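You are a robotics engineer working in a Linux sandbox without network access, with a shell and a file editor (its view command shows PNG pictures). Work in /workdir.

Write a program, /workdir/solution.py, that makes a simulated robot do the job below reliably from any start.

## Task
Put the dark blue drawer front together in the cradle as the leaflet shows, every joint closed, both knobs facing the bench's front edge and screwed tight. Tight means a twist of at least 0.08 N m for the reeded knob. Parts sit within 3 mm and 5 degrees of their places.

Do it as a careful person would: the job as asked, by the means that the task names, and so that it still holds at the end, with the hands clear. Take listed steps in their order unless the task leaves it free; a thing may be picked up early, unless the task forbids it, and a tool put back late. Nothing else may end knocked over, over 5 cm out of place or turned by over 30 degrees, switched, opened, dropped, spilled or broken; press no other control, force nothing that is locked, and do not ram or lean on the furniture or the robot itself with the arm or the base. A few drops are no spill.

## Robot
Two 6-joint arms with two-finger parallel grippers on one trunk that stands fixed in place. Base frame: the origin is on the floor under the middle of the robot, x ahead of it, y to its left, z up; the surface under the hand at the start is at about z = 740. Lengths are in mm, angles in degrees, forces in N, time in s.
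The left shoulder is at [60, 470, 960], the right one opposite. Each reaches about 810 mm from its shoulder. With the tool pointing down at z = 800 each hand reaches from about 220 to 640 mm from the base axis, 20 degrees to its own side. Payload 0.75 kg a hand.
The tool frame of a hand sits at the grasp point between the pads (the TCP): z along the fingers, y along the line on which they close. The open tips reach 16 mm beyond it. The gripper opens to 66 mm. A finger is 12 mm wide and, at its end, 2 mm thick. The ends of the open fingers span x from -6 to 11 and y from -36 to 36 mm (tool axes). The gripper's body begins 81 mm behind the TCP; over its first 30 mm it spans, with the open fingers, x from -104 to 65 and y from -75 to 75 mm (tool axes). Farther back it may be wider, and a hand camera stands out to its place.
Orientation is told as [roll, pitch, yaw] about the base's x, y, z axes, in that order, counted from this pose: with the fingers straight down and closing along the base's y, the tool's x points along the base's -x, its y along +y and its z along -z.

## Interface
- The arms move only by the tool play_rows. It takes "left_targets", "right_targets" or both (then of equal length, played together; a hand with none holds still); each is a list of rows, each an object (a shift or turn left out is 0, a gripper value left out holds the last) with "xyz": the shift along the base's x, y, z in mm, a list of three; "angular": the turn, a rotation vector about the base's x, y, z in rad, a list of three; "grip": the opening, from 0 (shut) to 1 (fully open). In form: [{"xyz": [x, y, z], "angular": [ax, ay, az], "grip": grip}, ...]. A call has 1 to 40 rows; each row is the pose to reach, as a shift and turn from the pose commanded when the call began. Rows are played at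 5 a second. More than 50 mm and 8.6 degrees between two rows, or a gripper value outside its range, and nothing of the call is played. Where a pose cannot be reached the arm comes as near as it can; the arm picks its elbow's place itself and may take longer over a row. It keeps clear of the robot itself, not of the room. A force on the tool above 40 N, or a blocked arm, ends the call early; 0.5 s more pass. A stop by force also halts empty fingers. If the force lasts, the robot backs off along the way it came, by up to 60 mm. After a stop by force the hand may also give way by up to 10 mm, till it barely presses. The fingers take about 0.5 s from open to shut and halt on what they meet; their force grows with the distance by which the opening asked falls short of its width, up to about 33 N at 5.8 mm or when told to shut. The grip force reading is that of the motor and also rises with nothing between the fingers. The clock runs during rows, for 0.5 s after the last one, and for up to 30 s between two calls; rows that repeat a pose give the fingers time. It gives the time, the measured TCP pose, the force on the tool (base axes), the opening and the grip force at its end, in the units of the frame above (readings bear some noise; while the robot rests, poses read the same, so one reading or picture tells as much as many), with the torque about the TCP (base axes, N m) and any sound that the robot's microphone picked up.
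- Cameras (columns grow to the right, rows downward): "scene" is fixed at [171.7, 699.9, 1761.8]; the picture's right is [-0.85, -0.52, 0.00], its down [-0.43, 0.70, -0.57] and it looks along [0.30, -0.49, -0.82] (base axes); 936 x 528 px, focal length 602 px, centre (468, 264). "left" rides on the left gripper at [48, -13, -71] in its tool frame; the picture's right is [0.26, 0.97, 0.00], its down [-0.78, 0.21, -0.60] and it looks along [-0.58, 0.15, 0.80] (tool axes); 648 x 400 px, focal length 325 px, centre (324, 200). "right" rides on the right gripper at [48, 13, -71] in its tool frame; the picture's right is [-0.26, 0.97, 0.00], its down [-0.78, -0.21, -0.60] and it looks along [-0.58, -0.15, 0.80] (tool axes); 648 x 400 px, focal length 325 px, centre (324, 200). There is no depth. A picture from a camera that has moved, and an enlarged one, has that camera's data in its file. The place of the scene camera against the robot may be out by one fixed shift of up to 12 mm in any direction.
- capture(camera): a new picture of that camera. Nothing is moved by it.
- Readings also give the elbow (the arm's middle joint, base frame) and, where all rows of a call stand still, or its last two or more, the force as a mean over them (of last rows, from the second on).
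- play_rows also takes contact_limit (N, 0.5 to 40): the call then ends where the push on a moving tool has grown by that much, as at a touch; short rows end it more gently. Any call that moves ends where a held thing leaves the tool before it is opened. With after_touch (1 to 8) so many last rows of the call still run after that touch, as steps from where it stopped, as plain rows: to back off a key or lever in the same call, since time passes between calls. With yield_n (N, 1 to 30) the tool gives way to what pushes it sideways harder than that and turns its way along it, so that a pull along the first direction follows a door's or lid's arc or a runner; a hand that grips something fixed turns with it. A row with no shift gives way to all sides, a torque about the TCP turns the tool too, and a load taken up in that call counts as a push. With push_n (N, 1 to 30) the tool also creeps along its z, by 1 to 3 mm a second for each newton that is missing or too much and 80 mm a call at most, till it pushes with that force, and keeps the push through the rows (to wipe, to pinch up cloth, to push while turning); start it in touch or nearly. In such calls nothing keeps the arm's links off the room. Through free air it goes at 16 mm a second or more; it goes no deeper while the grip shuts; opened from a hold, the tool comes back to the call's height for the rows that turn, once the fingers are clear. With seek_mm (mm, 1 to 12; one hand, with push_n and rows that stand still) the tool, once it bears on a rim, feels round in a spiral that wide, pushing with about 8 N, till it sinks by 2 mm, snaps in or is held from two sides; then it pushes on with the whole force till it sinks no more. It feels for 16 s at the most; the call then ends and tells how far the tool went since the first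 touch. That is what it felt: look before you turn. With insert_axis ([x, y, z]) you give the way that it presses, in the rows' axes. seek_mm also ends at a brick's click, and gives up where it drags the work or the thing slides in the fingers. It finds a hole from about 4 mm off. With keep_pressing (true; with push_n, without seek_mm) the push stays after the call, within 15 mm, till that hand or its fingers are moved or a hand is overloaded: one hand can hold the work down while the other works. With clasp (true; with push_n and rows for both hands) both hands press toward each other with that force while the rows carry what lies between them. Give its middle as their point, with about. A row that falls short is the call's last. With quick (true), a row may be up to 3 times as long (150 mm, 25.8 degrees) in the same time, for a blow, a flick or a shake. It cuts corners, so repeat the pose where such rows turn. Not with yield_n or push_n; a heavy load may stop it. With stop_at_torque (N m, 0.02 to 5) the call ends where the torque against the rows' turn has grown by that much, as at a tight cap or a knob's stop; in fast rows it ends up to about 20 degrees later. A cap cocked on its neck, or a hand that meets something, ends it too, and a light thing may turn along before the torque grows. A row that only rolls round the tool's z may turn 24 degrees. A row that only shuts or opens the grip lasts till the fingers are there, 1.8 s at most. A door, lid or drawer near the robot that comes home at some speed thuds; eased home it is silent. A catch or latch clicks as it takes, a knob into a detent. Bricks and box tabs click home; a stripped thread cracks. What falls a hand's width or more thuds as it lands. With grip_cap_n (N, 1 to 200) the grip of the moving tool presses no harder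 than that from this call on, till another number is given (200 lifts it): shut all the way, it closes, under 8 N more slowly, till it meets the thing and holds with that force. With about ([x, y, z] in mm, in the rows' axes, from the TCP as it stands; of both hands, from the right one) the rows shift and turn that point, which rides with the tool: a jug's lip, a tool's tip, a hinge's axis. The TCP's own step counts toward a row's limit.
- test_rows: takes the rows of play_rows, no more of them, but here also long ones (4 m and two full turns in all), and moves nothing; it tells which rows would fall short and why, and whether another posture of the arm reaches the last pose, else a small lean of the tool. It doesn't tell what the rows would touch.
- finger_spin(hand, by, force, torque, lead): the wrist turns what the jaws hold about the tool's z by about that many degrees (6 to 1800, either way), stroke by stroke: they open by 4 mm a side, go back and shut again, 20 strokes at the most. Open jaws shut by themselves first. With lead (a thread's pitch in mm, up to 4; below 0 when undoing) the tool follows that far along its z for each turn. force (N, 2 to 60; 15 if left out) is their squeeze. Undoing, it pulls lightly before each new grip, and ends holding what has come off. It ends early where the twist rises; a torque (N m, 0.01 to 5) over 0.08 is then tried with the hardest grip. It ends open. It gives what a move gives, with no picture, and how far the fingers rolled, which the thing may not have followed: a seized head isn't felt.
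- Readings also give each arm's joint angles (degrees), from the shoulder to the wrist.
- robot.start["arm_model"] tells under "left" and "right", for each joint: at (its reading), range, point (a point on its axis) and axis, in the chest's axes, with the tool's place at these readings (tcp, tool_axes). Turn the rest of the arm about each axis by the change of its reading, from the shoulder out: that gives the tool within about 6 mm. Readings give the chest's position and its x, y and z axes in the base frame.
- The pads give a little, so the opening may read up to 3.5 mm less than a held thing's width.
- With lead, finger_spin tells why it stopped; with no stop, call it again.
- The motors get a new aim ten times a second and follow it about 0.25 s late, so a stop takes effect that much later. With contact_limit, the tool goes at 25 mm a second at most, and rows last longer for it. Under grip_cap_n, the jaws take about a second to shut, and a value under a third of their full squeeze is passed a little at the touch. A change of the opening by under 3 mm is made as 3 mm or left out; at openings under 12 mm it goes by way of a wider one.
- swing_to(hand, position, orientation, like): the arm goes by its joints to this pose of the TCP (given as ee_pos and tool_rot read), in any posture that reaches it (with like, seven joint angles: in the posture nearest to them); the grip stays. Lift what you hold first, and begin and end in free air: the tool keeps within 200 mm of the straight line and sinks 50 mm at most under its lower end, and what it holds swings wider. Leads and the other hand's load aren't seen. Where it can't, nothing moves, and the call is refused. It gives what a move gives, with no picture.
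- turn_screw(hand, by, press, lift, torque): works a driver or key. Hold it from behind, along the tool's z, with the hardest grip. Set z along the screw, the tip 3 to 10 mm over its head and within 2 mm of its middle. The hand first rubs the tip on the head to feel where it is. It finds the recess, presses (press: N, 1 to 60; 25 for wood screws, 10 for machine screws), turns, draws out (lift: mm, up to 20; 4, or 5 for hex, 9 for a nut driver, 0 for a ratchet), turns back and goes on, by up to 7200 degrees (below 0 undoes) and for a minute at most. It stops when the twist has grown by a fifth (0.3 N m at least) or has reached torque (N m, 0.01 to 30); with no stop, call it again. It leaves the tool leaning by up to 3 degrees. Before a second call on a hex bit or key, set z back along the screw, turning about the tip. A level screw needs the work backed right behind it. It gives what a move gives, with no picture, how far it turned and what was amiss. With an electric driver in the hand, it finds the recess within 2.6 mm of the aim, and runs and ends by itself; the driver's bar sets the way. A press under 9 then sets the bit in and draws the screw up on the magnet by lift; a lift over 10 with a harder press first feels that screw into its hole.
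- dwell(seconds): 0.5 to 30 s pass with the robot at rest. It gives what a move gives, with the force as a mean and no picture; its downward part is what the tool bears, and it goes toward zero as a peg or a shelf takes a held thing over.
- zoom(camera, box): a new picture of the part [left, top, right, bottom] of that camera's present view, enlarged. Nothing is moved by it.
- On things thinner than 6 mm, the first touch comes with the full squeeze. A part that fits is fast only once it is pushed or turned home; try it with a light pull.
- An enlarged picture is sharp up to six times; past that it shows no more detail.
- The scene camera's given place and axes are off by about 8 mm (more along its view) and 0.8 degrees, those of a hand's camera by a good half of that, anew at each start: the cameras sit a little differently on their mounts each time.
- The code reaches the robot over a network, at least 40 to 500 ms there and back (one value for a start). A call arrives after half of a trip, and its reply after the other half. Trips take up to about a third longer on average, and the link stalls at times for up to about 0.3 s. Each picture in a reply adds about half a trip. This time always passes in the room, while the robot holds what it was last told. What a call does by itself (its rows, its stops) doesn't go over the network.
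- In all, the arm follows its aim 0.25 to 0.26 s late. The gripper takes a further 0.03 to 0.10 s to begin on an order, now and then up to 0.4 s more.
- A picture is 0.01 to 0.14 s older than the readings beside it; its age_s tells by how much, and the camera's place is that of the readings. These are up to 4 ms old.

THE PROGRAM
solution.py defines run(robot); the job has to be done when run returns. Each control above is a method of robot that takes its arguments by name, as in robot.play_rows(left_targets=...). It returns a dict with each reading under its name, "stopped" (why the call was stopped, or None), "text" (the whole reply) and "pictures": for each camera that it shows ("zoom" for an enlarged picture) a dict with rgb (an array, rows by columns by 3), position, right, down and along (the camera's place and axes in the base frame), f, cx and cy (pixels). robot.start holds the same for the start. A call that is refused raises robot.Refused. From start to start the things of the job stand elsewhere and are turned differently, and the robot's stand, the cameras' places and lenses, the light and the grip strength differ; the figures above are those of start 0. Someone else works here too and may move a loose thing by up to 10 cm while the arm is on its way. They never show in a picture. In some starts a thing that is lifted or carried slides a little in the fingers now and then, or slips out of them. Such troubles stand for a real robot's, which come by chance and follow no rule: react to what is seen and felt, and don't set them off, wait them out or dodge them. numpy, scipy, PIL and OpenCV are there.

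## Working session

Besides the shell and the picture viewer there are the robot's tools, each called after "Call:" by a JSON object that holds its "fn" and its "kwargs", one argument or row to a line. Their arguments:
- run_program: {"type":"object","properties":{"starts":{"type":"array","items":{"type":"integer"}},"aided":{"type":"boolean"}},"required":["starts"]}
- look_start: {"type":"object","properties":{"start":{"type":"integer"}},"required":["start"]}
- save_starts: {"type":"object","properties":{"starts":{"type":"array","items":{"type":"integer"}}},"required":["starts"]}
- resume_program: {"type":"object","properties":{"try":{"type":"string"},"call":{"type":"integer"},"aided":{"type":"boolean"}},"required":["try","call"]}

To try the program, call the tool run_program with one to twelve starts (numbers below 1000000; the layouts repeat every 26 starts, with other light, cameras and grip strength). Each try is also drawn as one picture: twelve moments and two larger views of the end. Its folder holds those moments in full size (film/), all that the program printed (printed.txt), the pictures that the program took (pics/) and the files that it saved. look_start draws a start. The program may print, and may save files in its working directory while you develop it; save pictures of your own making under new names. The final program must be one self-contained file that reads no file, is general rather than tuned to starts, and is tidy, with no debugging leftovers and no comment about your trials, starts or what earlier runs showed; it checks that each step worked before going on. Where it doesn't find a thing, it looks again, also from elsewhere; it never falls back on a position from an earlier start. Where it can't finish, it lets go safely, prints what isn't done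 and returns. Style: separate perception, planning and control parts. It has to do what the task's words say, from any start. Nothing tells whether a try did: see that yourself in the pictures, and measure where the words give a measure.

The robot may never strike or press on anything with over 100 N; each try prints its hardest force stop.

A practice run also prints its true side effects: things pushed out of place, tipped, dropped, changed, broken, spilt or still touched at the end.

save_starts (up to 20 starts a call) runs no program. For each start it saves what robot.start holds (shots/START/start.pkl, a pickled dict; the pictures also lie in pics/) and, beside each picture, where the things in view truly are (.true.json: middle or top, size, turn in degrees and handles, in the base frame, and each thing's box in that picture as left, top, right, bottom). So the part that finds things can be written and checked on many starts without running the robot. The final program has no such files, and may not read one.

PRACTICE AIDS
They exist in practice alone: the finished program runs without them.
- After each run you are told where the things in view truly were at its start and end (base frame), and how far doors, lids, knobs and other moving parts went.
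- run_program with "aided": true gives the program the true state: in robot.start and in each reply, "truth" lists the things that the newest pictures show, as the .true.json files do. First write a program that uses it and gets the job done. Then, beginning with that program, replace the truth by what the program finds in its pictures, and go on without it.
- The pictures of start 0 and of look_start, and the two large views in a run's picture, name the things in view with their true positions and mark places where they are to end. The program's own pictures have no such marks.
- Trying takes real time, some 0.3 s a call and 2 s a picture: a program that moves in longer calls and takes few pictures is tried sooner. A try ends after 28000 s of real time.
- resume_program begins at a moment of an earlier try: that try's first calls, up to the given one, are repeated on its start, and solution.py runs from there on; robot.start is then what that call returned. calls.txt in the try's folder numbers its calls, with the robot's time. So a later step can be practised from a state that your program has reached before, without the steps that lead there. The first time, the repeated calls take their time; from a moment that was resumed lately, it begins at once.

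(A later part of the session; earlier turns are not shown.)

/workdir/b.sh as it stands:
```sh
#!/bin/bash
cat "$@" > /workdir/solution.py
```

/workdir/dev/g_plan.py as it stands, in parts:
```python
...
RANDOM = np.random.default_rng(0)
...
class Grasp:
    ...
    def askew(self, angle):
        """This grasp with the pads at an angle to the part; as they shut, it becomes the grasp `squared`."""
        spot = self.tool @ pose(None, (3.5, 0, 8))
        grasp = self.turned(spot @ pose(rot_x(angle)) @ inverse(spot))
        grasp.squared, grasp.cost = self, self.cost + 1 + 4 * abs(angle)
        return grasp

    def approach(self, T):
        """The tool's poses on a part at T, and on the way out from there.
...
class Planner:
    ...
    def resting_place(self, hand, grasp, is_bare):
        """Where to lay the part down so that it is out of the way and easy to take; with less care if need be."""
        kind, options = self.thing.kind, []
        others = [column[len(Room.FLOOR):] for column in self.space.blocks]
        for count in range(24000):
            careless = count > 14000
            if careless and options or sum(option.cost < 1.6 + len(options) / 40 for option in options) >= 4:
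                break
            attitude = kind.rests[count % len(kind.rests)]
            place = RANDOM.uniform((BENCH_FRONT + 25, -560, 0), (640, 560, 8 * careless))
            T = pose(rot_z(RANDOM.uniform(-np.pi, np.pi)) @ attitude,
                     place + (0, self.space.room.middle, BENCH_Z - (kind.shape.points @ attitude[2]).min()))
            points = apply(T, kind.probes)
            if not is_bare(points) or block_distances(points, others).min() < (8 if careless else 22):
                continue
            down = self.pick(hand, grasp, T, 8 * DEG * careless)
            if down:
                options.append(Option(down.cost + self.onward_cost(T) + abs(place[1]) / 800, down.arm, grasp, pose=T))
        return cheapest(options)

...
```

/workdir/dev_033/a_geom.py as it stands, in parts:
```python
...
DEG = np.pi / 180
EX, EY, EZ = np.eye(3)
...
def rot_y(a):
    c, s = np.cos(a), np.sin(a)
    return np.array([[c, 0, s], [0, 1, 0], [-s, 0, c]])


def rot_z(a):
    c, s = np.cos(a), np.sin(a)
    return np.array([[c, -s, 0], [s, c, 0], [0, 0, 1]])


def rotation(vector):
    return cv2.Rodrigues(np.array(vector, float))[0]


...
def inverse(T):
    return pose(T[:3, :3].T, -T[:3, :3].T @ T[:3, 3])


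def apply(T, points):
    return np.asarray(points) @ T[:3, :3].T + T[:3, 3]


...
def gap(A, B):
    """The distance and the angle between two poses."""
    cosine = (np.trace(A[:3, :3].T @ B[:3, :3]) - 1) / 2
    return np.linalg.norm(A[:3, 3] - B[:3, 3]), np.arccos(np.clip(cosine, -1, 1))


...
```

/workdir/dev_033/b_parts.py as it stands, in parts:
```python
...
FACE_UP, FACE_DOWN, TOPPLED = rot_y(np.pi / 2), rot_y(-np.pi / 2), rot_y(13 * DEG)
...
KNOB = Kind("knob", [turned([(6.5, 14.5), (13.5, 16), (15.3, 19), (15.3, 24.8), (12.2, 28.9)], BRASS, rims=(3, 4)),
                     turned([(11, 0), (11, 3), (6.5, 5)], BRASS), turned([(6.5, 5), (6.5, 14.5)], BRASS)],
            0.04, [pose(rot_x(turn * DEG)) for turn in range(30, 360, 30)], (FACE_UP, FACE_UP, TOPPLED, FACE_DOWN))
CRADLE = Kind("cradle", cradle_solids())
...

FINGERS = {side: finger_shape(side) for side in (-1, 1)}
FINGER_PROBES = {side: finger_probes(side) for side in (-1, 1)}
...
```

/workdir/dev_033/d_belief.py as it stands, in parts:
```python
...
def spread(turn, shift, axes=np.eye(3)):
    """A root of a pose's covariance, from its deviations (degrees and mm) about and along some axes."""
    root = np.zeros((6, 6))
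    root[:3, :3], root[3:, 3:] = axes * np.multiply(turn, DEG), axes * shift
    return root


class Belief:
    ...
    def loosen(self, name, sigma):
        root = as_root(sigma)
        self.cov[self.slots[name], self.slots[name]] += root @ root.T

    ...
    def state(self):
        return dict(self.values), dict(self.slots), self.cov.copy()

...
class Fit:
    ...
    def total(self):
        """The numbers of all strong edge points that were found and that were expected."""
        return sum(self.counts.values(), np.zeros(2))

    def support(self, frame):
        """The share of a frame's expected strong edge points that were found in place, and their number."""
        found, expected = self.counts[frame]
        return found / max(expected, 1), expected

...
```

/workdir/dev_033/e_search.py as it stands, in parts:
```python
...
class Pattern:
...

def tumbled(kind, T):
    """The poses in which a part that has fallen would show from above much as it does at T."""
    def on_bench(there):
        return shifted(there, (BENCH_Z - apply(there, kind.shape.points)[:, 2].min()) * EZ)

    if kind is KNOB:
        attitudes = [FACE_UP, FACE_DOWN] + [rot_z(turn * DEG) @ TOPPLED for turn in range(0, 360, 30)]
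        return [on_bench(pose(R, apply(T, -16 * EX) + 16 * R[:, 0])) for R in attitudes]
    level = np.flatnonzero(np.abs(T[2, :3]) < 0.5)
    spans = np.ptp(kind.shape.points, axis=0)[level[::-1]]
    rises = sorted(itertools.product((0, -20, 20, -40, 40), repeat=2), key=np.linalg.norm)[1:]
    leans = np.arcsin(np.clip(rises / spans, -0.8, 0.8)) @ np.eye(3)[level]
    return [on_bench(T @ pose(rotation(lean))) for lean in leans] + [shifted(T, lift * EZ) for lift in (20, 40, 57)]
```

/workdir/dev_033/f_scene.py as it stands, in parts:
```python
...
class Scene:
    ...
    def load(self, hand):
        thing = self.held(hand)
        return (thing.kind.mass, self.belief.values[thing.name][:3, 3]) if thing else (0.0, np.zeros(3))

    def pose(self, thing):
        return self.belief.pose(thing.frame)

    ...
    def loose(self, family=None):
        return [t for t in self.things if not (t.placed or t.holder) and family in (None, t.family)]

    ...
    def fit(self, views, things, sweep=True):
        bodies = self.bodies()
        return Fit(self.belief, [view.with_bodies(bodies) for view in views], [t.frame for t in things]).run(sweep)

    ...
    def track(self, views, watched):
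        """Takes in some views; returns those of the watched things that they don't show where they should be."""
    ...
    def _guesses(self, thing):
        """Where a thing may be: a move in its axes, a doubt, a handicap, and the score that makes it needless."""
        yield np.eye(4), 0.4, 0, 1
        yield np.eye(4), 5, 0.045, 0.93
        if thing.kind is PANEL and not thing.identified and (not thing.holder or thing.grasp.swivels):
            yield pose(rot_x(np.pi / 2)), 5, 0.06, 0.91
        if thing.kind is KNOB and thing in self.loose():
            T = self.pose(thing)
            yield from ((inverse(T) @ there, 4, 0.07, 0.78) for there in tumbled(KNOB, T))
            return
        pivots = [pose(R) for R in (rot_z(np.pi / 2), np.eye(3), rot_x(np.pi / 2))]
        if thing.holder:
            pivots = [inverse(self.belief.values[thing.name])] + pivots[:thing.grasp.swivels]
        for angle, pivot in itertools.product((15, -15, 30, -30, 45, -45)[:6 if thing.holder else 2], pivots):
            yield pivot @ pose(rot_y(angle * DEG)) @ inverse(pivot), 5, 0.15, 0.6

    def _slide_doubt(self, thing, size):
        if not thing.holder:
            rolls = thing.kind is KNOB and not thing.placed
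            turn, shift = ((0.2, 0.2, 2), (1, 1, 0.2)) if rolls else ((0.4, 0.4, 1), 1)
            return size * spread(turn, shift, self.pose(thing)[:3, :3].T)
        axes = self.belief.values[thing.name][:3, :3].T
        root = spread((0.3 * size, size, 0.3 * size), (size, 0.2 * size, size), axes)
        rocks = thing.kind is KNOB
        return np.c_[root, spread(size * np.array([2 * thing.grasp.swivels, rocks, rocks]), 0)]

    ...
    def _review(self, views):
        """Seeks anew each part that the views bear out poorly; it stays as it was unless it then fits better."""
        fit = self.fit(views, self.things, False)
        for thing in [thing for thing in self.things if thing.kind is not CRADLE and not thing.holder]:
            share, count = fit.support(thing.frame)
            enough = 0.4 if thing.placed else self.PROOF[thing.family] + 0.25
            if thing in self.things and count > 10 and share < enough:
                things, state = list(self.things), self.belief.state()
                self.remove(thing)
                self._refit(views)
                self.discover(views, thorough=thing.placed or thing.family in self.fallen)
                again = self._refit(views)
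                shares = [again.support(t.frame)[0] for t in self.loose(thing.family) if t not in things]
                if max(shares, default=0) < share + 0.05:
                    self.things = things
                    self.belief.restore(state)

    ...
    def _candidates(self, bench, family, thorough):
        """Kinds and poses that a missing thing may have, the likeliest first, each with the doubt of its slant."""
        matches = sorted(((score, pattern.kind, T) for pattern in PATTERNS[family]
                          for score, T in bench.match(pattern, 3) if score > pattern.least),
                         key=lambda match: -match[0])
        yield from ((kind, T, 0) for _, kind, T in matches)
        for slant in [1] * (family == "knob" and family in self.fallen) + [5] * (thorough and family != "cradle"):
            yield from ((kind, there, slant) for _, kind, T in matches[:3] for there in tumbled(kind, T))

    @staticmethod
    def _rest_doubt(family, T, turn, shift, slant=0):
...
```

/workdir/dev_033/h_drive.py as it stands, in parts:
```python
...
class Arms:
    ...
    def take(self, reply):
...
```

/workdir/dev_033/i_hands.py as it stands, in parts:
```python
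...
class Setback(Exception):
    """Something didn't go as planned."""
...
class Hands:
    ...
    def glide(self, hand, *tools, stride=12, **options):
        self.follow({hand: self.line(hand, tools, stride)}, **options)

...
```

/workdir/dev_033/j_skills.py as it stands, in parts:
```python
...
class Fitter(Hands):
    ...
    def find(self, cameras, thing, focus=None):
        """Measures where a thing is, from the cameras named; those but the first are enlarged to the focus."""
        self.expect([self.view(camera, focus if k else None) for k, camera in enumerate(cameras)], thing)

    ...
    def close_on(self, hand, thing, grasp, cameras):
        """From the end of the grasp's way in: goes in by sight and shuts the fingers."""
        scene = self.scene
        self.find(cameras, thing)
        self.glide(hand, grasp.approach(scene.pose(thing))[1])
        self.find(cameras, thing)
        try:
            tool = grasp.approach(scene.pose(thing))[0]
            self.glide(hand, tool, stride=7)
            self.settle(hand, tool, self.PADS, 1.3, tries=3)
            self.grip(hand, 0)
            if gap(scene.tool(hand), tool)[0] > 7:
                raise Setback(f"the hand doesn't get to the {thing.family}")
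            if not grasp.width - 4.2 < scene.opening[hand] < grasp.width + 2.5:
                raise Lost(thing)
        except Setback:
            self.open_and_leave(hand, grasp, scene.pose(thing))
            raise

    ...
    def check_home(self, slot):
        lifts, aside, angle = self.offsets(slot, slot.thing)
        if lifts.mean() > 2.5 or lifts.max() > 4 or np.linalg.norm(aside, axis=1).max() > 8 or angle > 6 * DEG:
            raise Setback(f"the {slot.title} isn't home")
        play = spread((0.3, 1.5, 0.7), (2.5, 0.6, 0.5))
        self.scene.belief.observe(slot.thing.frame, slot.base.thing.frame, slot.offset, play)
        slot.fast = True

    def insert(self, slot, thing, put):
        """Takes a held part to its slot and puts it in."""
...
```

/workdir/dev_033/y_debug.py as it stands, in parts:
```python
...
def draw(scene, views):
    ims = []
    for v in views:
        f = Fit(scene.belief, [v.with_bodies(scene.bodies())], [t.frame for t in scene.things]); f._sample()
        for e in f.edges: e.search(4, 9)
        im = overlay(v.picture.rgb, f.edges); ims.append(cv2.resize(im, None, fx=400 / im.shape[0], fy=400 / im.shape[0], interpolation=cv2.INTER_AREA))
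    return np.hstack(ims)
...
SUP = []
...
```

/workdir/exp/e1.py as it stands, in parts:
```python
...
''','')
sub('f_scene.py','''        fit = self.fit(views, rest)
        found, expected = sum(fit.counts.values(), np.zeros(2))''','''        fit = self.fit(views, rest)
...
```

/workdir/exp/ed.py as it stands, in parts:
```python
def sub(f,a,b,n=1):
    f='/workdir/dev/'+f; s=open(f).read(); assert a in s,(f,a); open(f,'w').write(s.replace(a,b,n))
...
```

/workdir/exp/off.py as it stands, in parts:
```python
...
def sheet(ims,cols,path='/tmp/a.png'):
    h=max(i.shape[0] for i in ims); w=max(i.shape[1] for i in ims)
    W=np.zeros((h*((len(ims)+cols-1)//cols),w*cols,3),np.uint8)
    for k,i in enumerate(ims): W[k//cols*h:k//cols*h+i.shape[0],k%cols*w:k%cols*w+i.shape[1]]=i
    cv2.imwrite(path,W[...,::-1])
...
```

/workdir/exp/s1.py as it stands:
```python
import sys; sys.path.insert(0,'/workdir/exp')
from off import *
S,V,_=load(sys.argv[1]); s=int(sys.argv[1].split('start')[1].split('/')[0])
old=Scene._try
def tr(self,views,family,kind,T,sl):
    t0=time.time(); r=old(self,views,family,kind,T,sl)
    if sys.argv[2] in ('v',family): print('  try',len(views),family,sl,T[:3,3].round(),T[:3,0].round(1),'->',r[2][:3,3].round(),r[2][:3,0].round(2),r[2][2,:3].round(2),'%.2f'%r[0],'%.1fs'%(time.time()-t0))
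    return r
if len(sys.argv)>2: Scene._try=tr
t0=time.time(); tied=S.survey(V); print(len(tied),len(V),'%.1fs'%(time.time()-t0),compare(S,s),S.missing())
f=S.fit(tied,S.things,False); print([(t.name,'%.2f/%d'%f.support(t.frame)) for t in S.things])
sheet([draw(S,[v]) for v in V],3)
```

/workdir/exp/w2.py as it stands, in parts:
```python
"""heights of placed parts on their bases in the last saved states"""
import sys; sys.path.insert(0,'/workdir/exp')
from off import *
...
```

```bash
cd /workdir && cat > /tmp/e.py <<'E'
import sys; sys.path.insert(0,'/workdir/exp')
from ed import *
# back off if the part has moved
sub('j_skills.py','''        self.find(cameras, thing)
        self.glide(hand, grasp.approach(scene.pose(thing))[1])
        self.find(cameras, thing)
        try:
            tool = grasp.approach(scene.pose(thing))[0]
            self.glide(hand, tool, stride=7)
''','''        self.find(cameras, thing)
        seen = scene.pose(thing)
        self.glide(hand, grasp.approach(seen)[1])
        self.find(cameras, thing)
        tool = grasp.approach(scene.pose(thing))[0]
        if gap(tool, seen @ grasp.tool)[0] > 9:
            self.glide(hand, grasp.approach(seen)[2])
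            raise Setback(f"the {thing.family} has moved")
        try:
            self.glide(hand, tool, stride=7)
''')
# the bottom rail rests on the plate
sub('j_skills.py','''        play = spread((0.3, 1.5, 0.7), (2.5, 0.6, 0.5))
''','''        roll, rise = (0.03, 0.05) if slot.base.kind is CRADLE else (0.3, 0.5)
        play = spread((roll, 1.5, 0.7), (2.5, 0.6, rise))
        self.scene.belief.loosen(slot.thing.name, spread((0.1, 0, 0), (0, 0, 0.5)))
''')
# pivot at the pads
sub('f_scene.py','''            pivots = [inverse(self.belief.values[thing.name])] + pivots[:thing.grasp.swivels]
        for angle, pivot in itertools.product((15, -15, 30, -30, 45, -45)[:6 if thing.holder else 2], pivots):
''','''            pivots = [inverse(self.belief.values[thing.name]) @ PAD_SPOT] + pivots[:thing.grasp.swivels]
        angles = (15, -15, 30, -30, 45, -45, 60, -60)
        for angle, pivot in itertools.product(angles if thing.holder else angles[:2], pivots):
''')
sub('b_parts.py','''FINGERS = {side''','''PAD_SPOT = pose(None, (3.5, 0, 8))
FINGERS = {side''')
sub('g_plan.py','self.tool @ pose(None, (3.5, 0, 8))','self.tool @ PAD_SPOT')
# propped knobs
sub('e_search.py','''        attitudes = [FACE_UP, FACE_DOWN] + [rot_z(turn * DEG) @ TOPPLED for turn in range(0, 360, 30)]
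        return [on_bench(pose(R, apply(T, -16 * EX) + 16 * R[:, 0])) for R in attitudes]
''','''        attitudes = [FACE_UP, FACE_DOWN] + [rot_z(turn * DEG) @ TOPPLED for turn in range(0, 360, 30)]
        attitudes += [rot_z(turn * DEG) @ rot_y(dip * DEG) for dip in (-20, -50, 45) for turn in range(0, 360, 40)]
        return [on_bench(pose(R, apply(T, -18 * EX) + 18 * R[:, 0])) for R in attitudes]
''')
sub('e_search.py','''def tumbled(kind, T):
''','''def propped(T):
    """Whether a knob at T would have to lean on something to stay so."""
    return min(np.abs(np.arcsin(T[2, 0].clip(-1, 1)) - np.arcsin(R[2, 0])) for R in KNOB.rests) > 6 * DEG


def tumbled(kind, T):
''')
sub('f_scene.py','''            yield from ((inverse(T) @ there, 4, 0.07, 0.78) for there in tumbled(KNOB, T))
''','''            yield from ((inverse(T) @ there, 4, 0.07 + 0.03 * propped(there), 0.78) for there in tumbled(KNOB, T))
''')
sub('f_scene.py','''            rolls = thing.kind is KNOB and not thing.placed
            turn, shift = ((0.2, 0.2, 2), (1, 1, 0.2)) if rolls else ((0.4, 0.4, 1), 1)
''','''            turn, shift = (0.4, 0.4, 1), 1
            if thing.kind is KNOB and not thing.placed:
                turn, shift = (2.5, (1, 1, 0.5)) if propped(self.pose(thing)) else ((0.2, 0.2, 2), (1, 1, 0.2))
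''')
sub('f_scene.py','''            yield from ((kind, there, slant) for _, kind, T in matches[:3] for there in tumbled(kind, T))
''','''            yield from ((kind, there, slant) for _, kind, T in matches[:3] for there in tumbled(kind, T)
                        if slant > 1 or not propped(there))
''')
# tilted lay-down
sub('g_plan.py','''        """Where to lay the part down so that it is out of the way and easy to take; with less care if need be."""
''','''        """Where to lay the part down so that it is out of the way and easy to take.

        If there is no such place, it may go closer to others, and be set down on an edge, more and more aslant.
        """
''')
sub('g_plan.py','''        for count in range(24000):''','''        for count in range(30000):''')
sub('g_plan.py','''            attitude = kind.rests[count % len(kind.rests)]
''','''            slant = max(count - 20000, 0) / 10000 * RANDOM.uniform(-0.7, 0.7, 3) * (1, 1, 0)
            attitude = rotation(slant) @ kind.rests[count % len(kind.rests)]
''')
# a placed part that is found again in its place stays placed
sub('f_scene.py','''        """Seeks anew each part that the views bear out poorly; it stays as it was unless it then fits better."""
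''','''        """Seeks anew each part that the views bear out poorly; it stays as it was unless it then fits better.

        A placed part has to be found elsewhere for that.
        """
''')
sub('f_scene.py','''                things, state = list(self.things), self.belief.state()
''','''                things, state, T = list(self.things), self.belief.state(), self.pose(thing)
''')
sub('f_scene.py','''                shares = [again.support(t.frame)[0] for t in self.loose(thing.family) if t not in things]
''','''                shares = [again.support(t.frame)[0] for t in self.loose(thing.family)
                          if t not in things and not (thing.placed and gap(self.pose(t), T)[0] < 15)]
''')
E
python3 /tmp/e.py && cat > exp/k7.py <<'E'
import sys; sys.path.insert(0,'/workdir/exp')
from off import *
ims=[]
for f in sys.argv[1:]:
    S,V,W=load(f); t0=time.time(); SUP.clear(); lost=S.track(V,W); T=S.pose(W[0]); fit=S.fit(V,W,False)
    print(f,'LOST' if lost else '',T[:3,3].round(),T[:3,0].round(2),fit.total(),'%.1fs'%(time.time()-t0),' '.join(SUP)[:400])
    ims.append(draw(S,V))
sheet(ims,int(os.environ.get('COLS',2)))
E
d=runs/033_start191; python3 exp/k7.py $d/look0588.pkl $d/look0606.pkl $d/look0624.pkl $d/look0642.pkl $d/look0561.pkl runs/033_start202/look0590.pkl; cp /tmp/a.png /tmp/b.png; d=runs/033_start199; COLS=1 python3 exp/k7.py $d/look0295.pkl $d/look0306.pkl $d/look0309.pkl
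```

```text
runs/033_start191/look0588.pkl  [ 418. -163.  770.] [ 0.37 -0.48  0.8 ] [37. 40.] 1.1s 17/17 9/45 14/39 16/45 24/40 18/42 12/34 18/40 11/30 11/27 13/25 12/26 13/32 12/37 17/42 15/41 16/41 16/46 15/38 11/34 12/24 10/23 7/35 7/35 4/43 20/44 13/38 12/33 11/30 8/24 10/25 16/30 12/35 21/41 37/40 20/48 19/40 11/40 14/37 12/38 11/40 21/45 20/44 17/45 37/40
runs/033_start191/look0606.pkl  [ 414. -166.  773.] [ 0.37 -0.49  0.79] [35. 36.] 1.1s 26/27 13/44 18/45 21/57 16/33 22/51 16/48 21/49 15/51 16/47 19/40 15/40 17/38 14/46 20/47 24/46 21/43 38/52 13/40 14/46 20/37 18/33 12/31 8/39 31/45 33/52 21/45 13/33 11/31 18/33 16/27 12/28 35/37 34/37 35/38 14/48 13/54 24/51 26/54 20/53 20/50 15/50 21/56 15/39 35/36
runs/033_start191/look0624.pkl  [ 421. -165.  772.] [ 0.37 -0.48  0.79] [40. 41.] 1.0s 11/18 9/45 12/42 16/47 21/40 15/35 19/40 22/42 12/28 10/27 13/28 12/26 12/30 14/33 13/44 11/38 15/41 13/40 17/45 9/34 11/28 9/20 14/29 18/45 16/39 19/41 17/45 11/40 7/26 12/27 7/15 9/22 6/34 41/42 38/40 15/47 17/41 12/41 12/41 14/42 10/37 20/44 18/50 14/47 40/41
runs/033_start191/look0642.pkl  [ 424. -166.  772.] [ 0.38 -0.47  0.8 ] [38. 41.] 1.0s 6/12 9/46 11/44 17/43 23/38 18/40 18/38 15/42 10/28 14/27 14/24 12/26 8/38 14/37 14/43 17/43 14/43 17/46 12/40 8/29 9/18 6/24 10/32 16/50 15/39 17/41 14/52 16/41 12/28 10/26 11/27 6/20 8/32 36/40 37/39 16/41 16/39 12/38 10/38 13/38 13/40 17/43 15/48 14/46 38/41
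runs/033_start191/look0561.pkl  [ 455. -317.  740.] [-0.  0. -1.] [41. 54.] 1.0s 0/0 42/54 40/52 40/53 12/27 13/45 12/43 11/44 17/50 16/52 13/39 11/43 12/41 10/44 12/40 8/39 12/40 17/45 12/41 6/38 11/35 4/31 22/37 17/36 12/29 11/36 12/31 12/31 13/33 17/34 24/29 16/28 17/29 21/26 13/27 25/47 25/48 20/48 14/50 16/47 11/43 19/44 14/45 16/47 41/54
runs/033_start202/look0590.pkl LOST [505. 444. 738.] [-0.01 -0.02 -1.  ] [ 0. 51.] 1.1s 0/0 0/51 0/51 0/55 0/31 0/50 0/58 0/47 0/46 0/43 0/45 0/46 0/53 0/54 0/48 0/54 0/52 0/48 0/51 0/40 0/35 0/31 4/43 0/52 0/51 0/54 4/44 2/32 2/29 0/29 0/30 0/33 0/46 0/42 0/44 3/52 2/50 0/57 2/44 2/47 6/50 1/48 3/54 4/56 0/51
runs/033_start199/look0295.pkl  [367. -24. 957.] [ 0.1  -0.26 -0.96] [59. 75.] 1.3s 4/4 17/87 29/105 30/71 60/75 27/92 15/91 24/104 49/71 29/92 8/87 23/99 12/132 13/96 15/78 29/111 4/93 36/107 6/89 27/110 59/75
runs/033_start199/look0306.pkl LOST [367.  61. 933.] [ 0.89 -0.04 -0.46] [ 0. 68.] 0.8s 0/0 3/67 27/61 11/74 14/111 2/46 5/59 3/72 38/38 5/56 6/67 5/67 14/37 12/71 5/68 26/73 5/69 5/61 4/69 2/64 0/68
runs/033_start199/look0309.pkl LOST [ 368.   80. 1002.] [ 0.71 -0.18 -0.68] [ 0. 68.] 0.8s 2/14 0/68 27/55 2/53 34/111 6/64 4/60 9/133 35/38 4/70 3/53 5/67 34/44 2/65 3/58 25/96 7/67 2/32 4/72 3/48 0/68
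```

View /tmp/b.png

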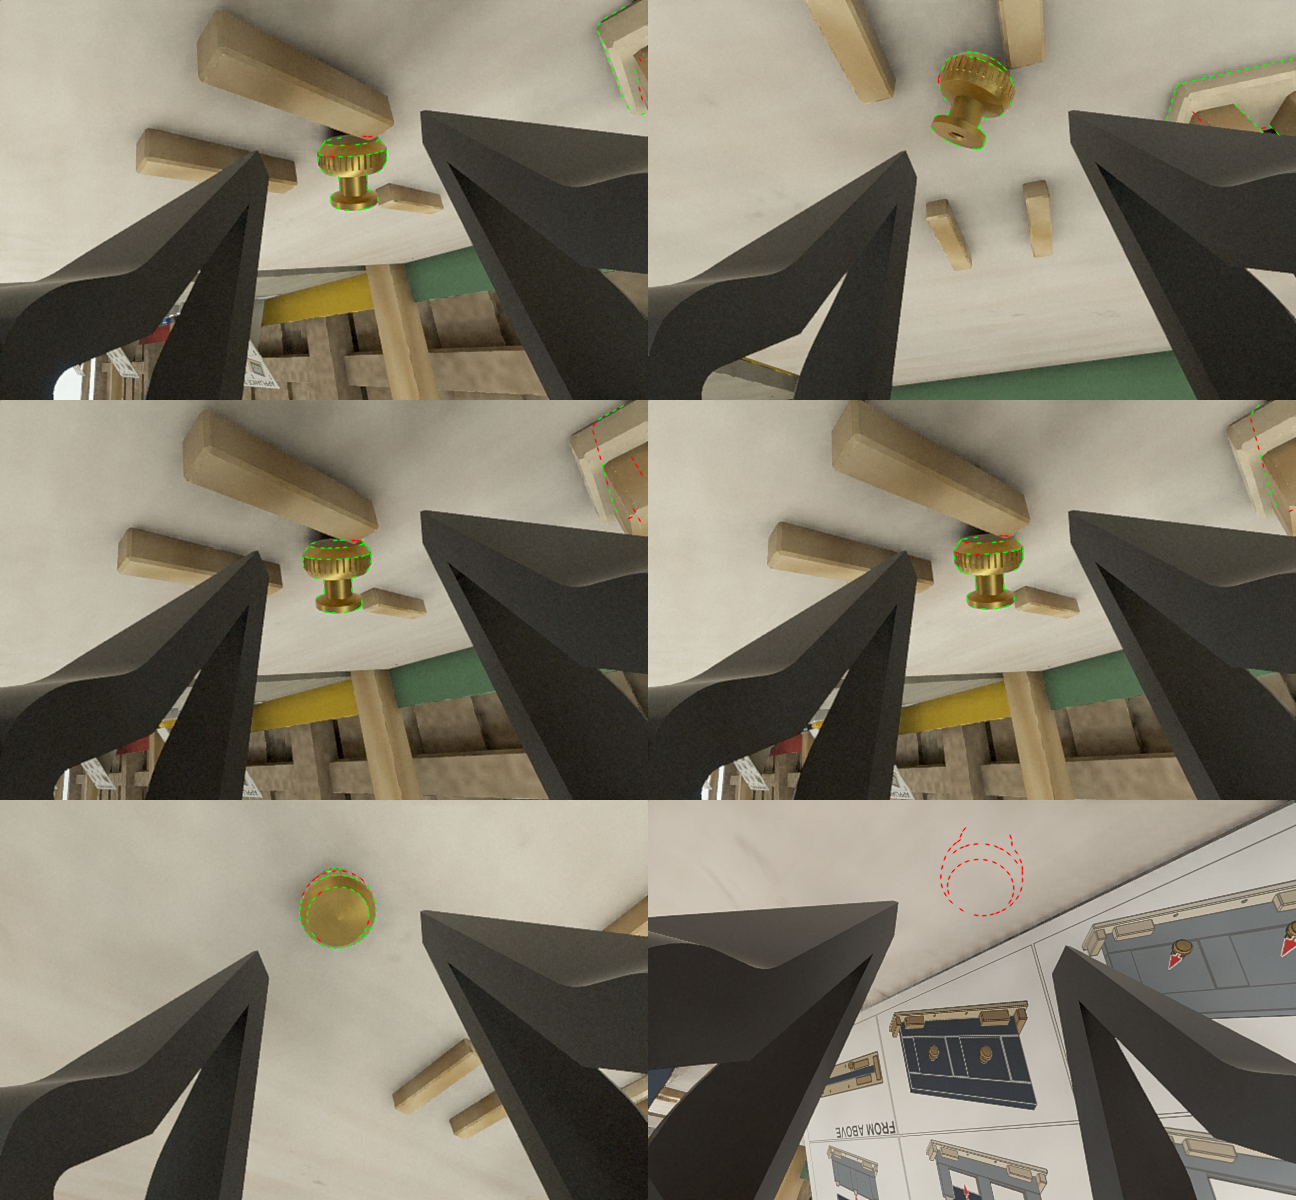

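View /tmp/a.png

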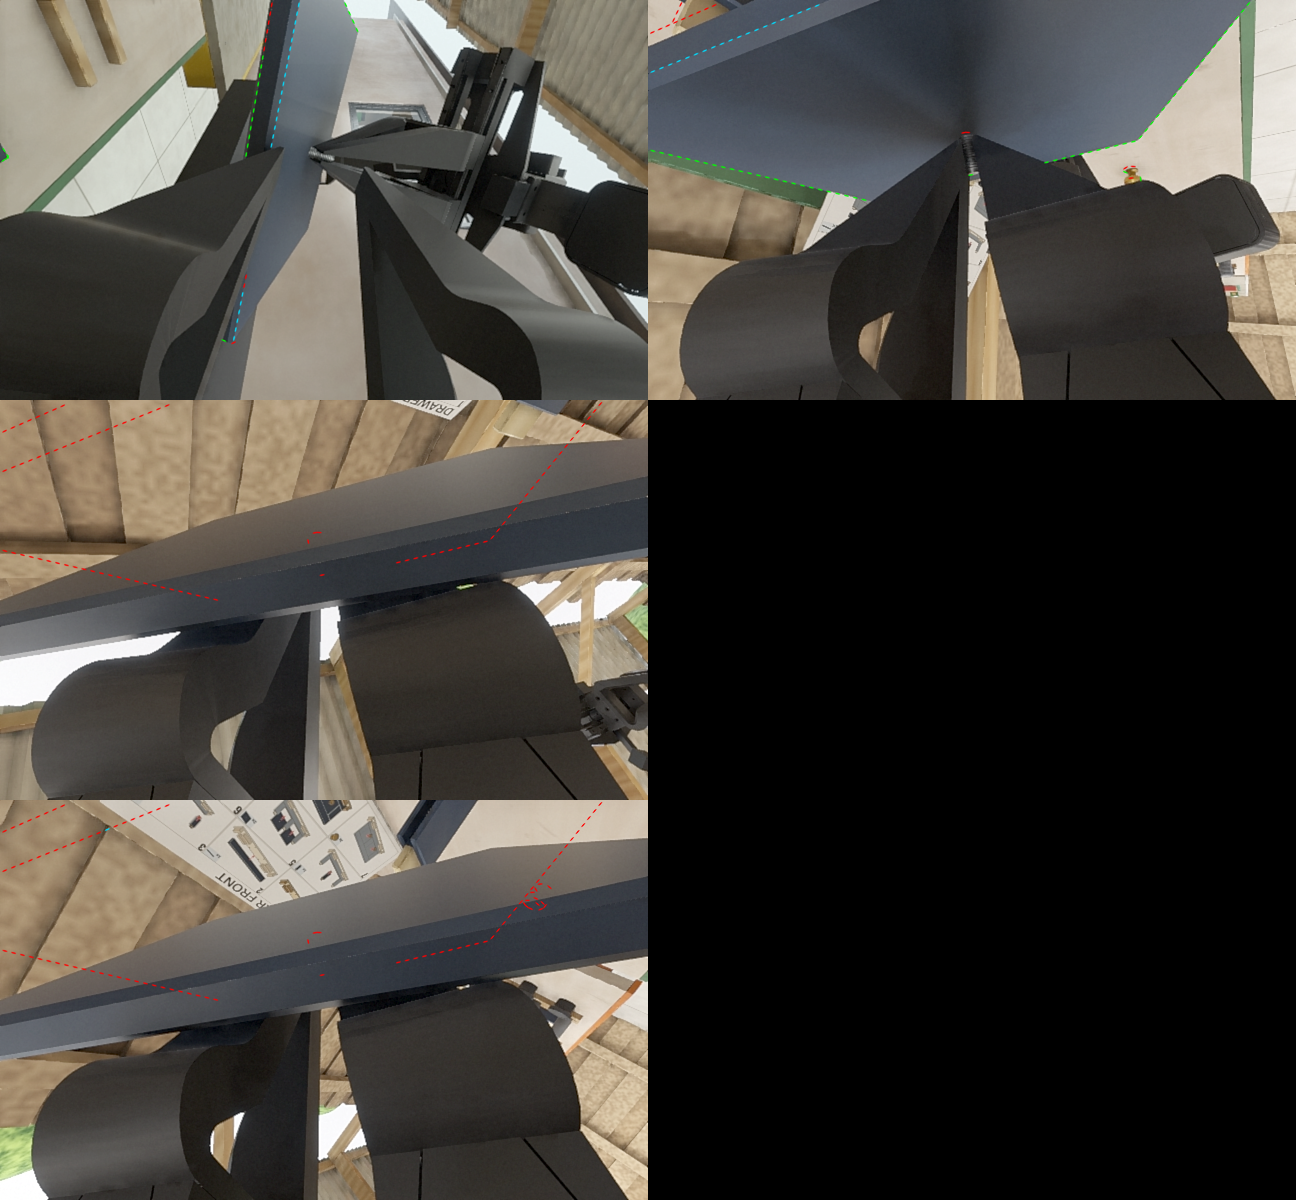

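```bash
cd /workdir && for n in 0585 0603; do python3 exp/s1.py runs/033_start191/survey$n.pkl knob | grep try | sort -k1 | awk '{print $(NF-1), $0}' | sort -rn | head -4 | cut -c1-170; done; ./b.sh dev/[a-z]_*.py; ls runs/033_start191/state05* runs/033_start199/state0[23]*
```

```text
0.87   try 8 knob 5 [ 410. -167.  770.] [ 0.1 -0.6  0.8] -> [ 414. -164.  769.] [ 0.4  -0.49  0.77] [ 0.77 -0.11  0.63] 0.87 0.1s
0.83   try 8 knob 5 [ 417. -163.  770.] [ 0.5 -0.4  0.8] -> [ 415. -164.  769.] [ 0.44 -0.52  0.73] [0.73 0.16 0.66] 0.83 0.1s
0.80   try 8 knob 5 [ 421. -167.  763.] [ 0.7 -0.6  0.3] -> [ 416. -165.  767.] [ 0.55 -0.56  0.63] [0.63 0.01 0.78] 0.80 0.1s
0.71   try 8 knob 5 [ 397. -152.  770.] [-0.6  0.2  0.8] -> [ 397. -153.  766.] [-0.59  0.08  0.81] [ 0.81 -0.15  0.57] 0.71 0.1s
0.85   try 8 knob 5 [ 417. -157.  770.] [ 0.5 -0.4  0.8] -> [ 418. -161.  768.] [ 0.42 -0.51  0.75] [0.75 0.16 0.64] 0.85 0.1s
0.85   try 8 knob 5 [ 410. -161.  770.] [ 0.1 -0.6  0.8] -> [ 418. -161.  768.] [ 0.4  -0.53  0.75] [ 0.75 -0.23  0.62] 0.85 0.1s
0.81   try 8 knob 5 [ 421. -161.  763.] [ 0.7 -0.6  0.3] -> [ 419. -162.  766.] [ 0.48 -0.55  0.69] [0.69 0.04 0.72] 0.81 0.1s
0.70   try 8 knob 5 [ 402. -160.  770.] [-0.3 -0.6  0.8] -> [ 403. -163.  766.] [-0.39 -0.58  0.71] [0.71 0.04 0.7 ] 0.70 0.1s
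runs/033_start191/state0554_t755.10.pkl
runs/033_start191/state0559_t766.70.pkl
runs/033_start191/state0571_t787.00.pkl
runs/033_start191/state0586_t824.60.pkl
runs/033_start191/state0589_t831.00.pkl
runs/033_start199/state0229_t374.60.pkl
runs/033_start199/state0276_t450.30.pkl
runs/033_start199/state0302_t506.90.pkl
runs/033_start199/state0307_t526.10.pkl
runs/033_start199/state0323_t555.00.pkl
runs/033_start199/state0324_t560.00.pkl
runs/033_start199/state0325_t565.20.pkl
```

Call:
{"fn": "resume_program", "kwargs": {
  "try": "033_start191",
  "call": 571
}}

```text
start 191: the program ran to its end; ended at 1136 s after 224 calls; force stops 0; side effects: none; picture: runs/034_start191/film.png
truly, at the start (base frame, mm): frame rail middle [395.0, 163.0, 762.0], turned 91.0 degrees; frame rail middle [327.0, 151.0, 750.0], turned -89.0 degrees; frame stile middle [315.0, 439.0, 750.0], turned 7.0 degrees; frame muntin middle [395.0, 437.0, 750.0], turned -1.0 degrees; frame stile middle [477.0, 463.0, 750.0], turned -2.0 degrees; infill panel middle [400.0, -155.0, 764.0], turned -118.0 degrees; infill panel middle [580.0, -102.0, 759.0], turned 8.0 degrees; reeded knob middle [337.0, 638.0, 754.0], turned -62.0 degrees; reeded knob middle [451.0, -320.0, 754.0], turned 112.0 degrees; leaflet middle [632.0, 497.0, 873.0], turned -91.0 degrees
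truly, at the end (base frame, mm): frame rail middle [472.0, 139.0, 774.0], turned -90.0 degrees; frame rail middle [472.0, 139.0, 920.0], turned -90.0 degrees; frame stile middle [472.0, 296.0, 847.0], turned -90.0 degrees; frame muntin middle [472.0, 139.0, 847.0], turned -90.0 degrees; frame stile middle [472.0, -19.0, 847.0], turned 90.0 degrees; infill panel middle [466.0, 59.0, 846.0], turned -90.0 degrees; infill panel middle [465.0, 218.0, 846.0], turned -90.0 degrees; reeded knob middle [453.0, 218.0, 846.0], turned 90.0 degrees; reeded knob middle [453.0, 59.0, 846.0], turned 90.0 degrees; leaflet middle [632.0, 497.0, 873.0], turned -91.0 degrees
resumed /workdir/runs/033_start191/state0571_t787.00.pkl
The drawer front is done.
```

Call:
{"fn": "resume_program", "kwargs": {
  "try": "033_start199",
  "call": 323
}}

```text
start 199: the program ran to its end; ended at 1435 s after 498 calls; force stops 0; side effects: none; picture: runs/035_start199/film.png
truly, at the start (base frame, mm): frame rail middle [600.0, 159.0, 762.0], turned 74.0 degrees; frame rail middle [365.0, 112.0, 750.0], turned -95.0 degrees; frame stile middle [320.0, 387.0, 750.0], turned 0.0 degrees; frame muntin middle [393.0, 400.0, 750.0], turned -7.0 degrees; frame stile middle [522.0, 445.0, 750.0], turned 6.0 degrees; infill panel middle [354.0, -201.0, 764.0], turned 10.0 degrees; infill panel middle [592.0, -159.0, 758.0], turned 104.0 degrees; reeded knob middle [439.0, 533.0, 754.0], turned -100.0 degrees; reeded knob middle [402.0, -359.0, 754.0], turned -5.0 degrees
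truly, at the end (base frame, mm): frame rail middle [471.0, 89.0, 774.0], turned 90.0 degrees; frame rail middle [471.0, 89.0, 920.0], turned -90.0 degrees; frame stile middle [471.0, 246.0, 847.0], turned -90.0 degrees; frame muntin middle [472.0, 89.0, 847.0], turned 90.0 degrees; frame stile middle [472.0, -69.0, 847.0], turned 90.0 degrees; infill panel middle [465.0, 11.0, 846.0], turned -90.0 degrees; infill panel middle [465.0, 168.0, 846.0], turned -90.0 degrees; reeded knob middle [453.0, 168.0, 846.0], turned 91.0 degrees; reeded knob middle [453.0, 11.0, 846.0], turned 90.0 degrees
resumed /workdir/runs/033_start199/state0323_t555.00.pkl
Setback: the panel is turned otherwise than it seemed to be
Setback: the knob isn't where it should be
Setback: the knob isn't where it should be
The drawer front is done.
```

```bash
cd /workdir; for d in runs/034_start191 runs/035_start199; do grep -E "SETBACK|PICK|PASS|INSERT|INSPECT|TIGHT|LAY|END|survey|!" $d/log.txt | cut -c1-200; done
```

```text
[585 809] survey tied 8 of 8 ra12[475 142 920] ra19[475 142 775] pa26[475  62 846] mu37[476 142 848] st44[476 299 848] st51[475 -16 847] kn57[471 220 846] pa60[475 221 846] cr64[476 142 740] kn288[ 41
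[586 828] PICK knob 288 right w30 at[-11.  -0.  -0.] z[-1.  0.  0.] x[ 0.  0. -1.] cost 2.7 q [  23.   43.   86.   41.   70. -129.] right knob
[596 843] PASS knob 288 w30 at[-30.  -3.   0.] z[ 0.9  0.3 -0. ] x[ 0.3 -0.9  0. ] cost 1.4 [383.  -18.6 873.6]
[611 863] INSERT right knob left cost 0.3 q [  63.   34.  111. -123.   57.   32.]
[673 934] TIGHTEN right knob
[780 1100] TIGHT True
[792 1124] INSPECT [] [] 0.5 [-0.5 -0.5  0.2] [-0.1 -0.8  1. ] [-0.2 -0.8 -0.1] [-0.3 -0.9  1.1] [-0.2  0.5 -1.3] [-0.5 -1.1 -0.4] [-0.5 -1.2 -0. ] [-0.4 -0.3 -1.8] [-0.3 -2.4 -0.9]
[795 1136] END The drawer front is done.
[323 555] LAY panel 16 [ 598.6 -364.2  758.9] cost 3.2
[333 584] SETBACK Setback('the panel is turned otherwise than it seemed to be') ['deliver', 'move_aside', 'lay_down', 'find', 'expect']
[349 611] survey tied 8 of 8 ra7[361 105 749] ra11[468  83 774] mu25[467  83 847] st38[469 241 847] cr42[468  82 740] pa49[465   5 846] kn53[ 397 -368  739] st64[466 -75 847] kn68[437 528 739] pa163[ 
[350 616] PICK panel 163 right w5 at[-23.   0.   1.] z[1.  0.1 0.2] x[ 0.3 -0.4 -0.9] cost 2.3 q [ 16.  44.  71. -14.  57.  62.] left panel
[358 628] PASS panel 163 w8 at[ 0.  5. 47.] z[ 0.  -0.3 -0.9] x[ 0.  -0.9  0.3] cost 1.7 [380.2   4.8 939.5]
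[375 660] INSERT left panel left cost 0.3 q [ 30.  20.  66.  16.  83. 119.]
[410 705] PICK rail 7 right w45 at[-10.   3.   0.] z[ 0.8 -0.6  0. ] x[0.6 0.8 0. ] cost 4.1 q [ 57.  51.  66.  28.  35. -47.] top rail
[418 718] PASS rail 7 w20 at[  0. -32. -12.] z[0.  0.3 1. ] x[ 0.   1.  -0.3] cost 1.8 [400.2  72.4 914.4]
[432 743] INSERT top rail left cost 0.0 q [ 36.  31.  61.  12.  79. 125.]
[470 786] PICK knob 68 left w30 at[-30.   3.  -0.] z[ 0.9 -0.3  0. ] x[ 0.3  0.9 -0. ] cost 0.3 q [ -21.   26.  107.   22.   58. -126.] left knob
[473 797] SETBACK Lost("the knob isn't where it should be") ['fill', 'pick', 'close_on', 'find', 'expect']
[488 821] survey tied 8 of 8 ra7[466  86 920] ra11[467  85 774] mu25[466  85 847] st38[467 243 847] cr42[468  85 740] pa49[466   8 846] kn53[ 397 -365  740] st64[466 -73 847] pa163[467 164 846] kn173[
[489 825] PICK knob 173 left w30 at[-30.  -3.   0.] z[ 0.9  0.3 -0. ] x[ 0.3 -0.9  0. ] cost 0.3 q [  4.  32.  94. -24.  55. 103.] left knob
[496 840]   ! play_rows stopped in row 6 (left hand): the held thing left the tool; the commanded pose is now the measured one | stopped in row 6 (left hand): the held thing left the tool; the command
[496 840] SETBACK Lost("the knob isn't where it should be") ['fill', 'pick', 'glide', 'follow']
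[511 863] survey tied 8 of 8 ra7[466  86 920] ra11[467  86 774] mu25[466  86 847] st38[466 244 847] cr42[468  86 740] pa49[466   8 846] kn53[ 397 -365  740] st64[466 -72 847] pa163[467 165 846] kn210[
[512 868] PICK knob 210 left w30 at[-30.  -3.   0.] z[ 0.9  0.3 -0. ] x[ 0.3 -0.9  0. ] cost 0.3 q [  3.  32.  95. -24.  56. 103.] left knob
[520 883] INSERT left knob left cost 0.2 q [  59.   21.  129. -120.   56.    5.]
[551 930] TIGHTEN left knob
[649 1100] TIGHT False
[658 1112] TIGHT True
[670 1138] INSPECT [] [] 0.6 [-0.4 -1.   0. ] [ 0.9 -0.9  0.9] [ 0.1 -1.6  0.1] [ 0.1 -1.5  0.6] [ 0.3 -0.2 -1. ] [-0.  -0.5 -0.8] [ 0.6 -1.4  0.1] [-0.2 -1.8 -1.7]
[671 1141] PICK knob 53 right w30 at[-30.  -3.   0.] z[ 0.9  0.3 -0. ] x[ 0.3 -0.9  0. ] cost 0.9 q [   7.   22.  113.   22.   56. -127.] right knob
[681 1158] INSERT right knob right cost 0.8 q [ 72.  45.  77. -81.  64. -63.]
[706 1206] TIGHTEN right knob
[797 1384] TIGHT False
[806 1395] TIGHT True
[818 1421] INSPECT [] [] 0.3 [ 0.4 -0.4  0.6] [ 0.  -0.7  0.5] [ 0.3 -0.3  0.7] [ 0.  -1.   1.1] [ 0.1  0.7 -0.8] [ 0.  -0.1 -0.2] [-0.3 -1.   0.4] [-0.5 -1.  -1.3] [-0.6 -0.3 -0.6]
[821 1435] END The drawer front is done.
```

```bash
cd /workdir && ls && cat b.sh && ls dev && wc -l dev/*.py && df -h . | tail -1
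```

```text
b.sh
br.sh
dev
dev_018
dev_019
dev_020
dev_022
dev_026
dev_028
dev_029
dev_030
dev_031
dev_033
exp
lg.sh
mont.py
pics
reg.sh
runs
shots
solution.py
start0
#!/bin/bash
cat "$@" > /workdir/solution.py
a_geom.py
b_parts.py
c_edges.py
d_belief.py
e_search.py
f_scene.py
g_plan.py
h_drive.py
i_hands.py
j_skills.py
k_job.py
y_debug.py
z_run.py
   265 dev/a_geom.py
   129 dev/b_parts.py
   183 dev/c_edges.py
   303 dev/d_belief.py
   194 dev/e_search.py
   520 dev/f_scene.py
   689 dev/g_plan.py
   160 dev/h_drive.py
   243 dev/i_hands.py
   425 dev/j_skills.py
   203 dev/k_job.py
   187 dev/y_debug.py
     8 dev/z_run.py
  3509 total
/dev/vda        252G   28G   54G  34% /
```

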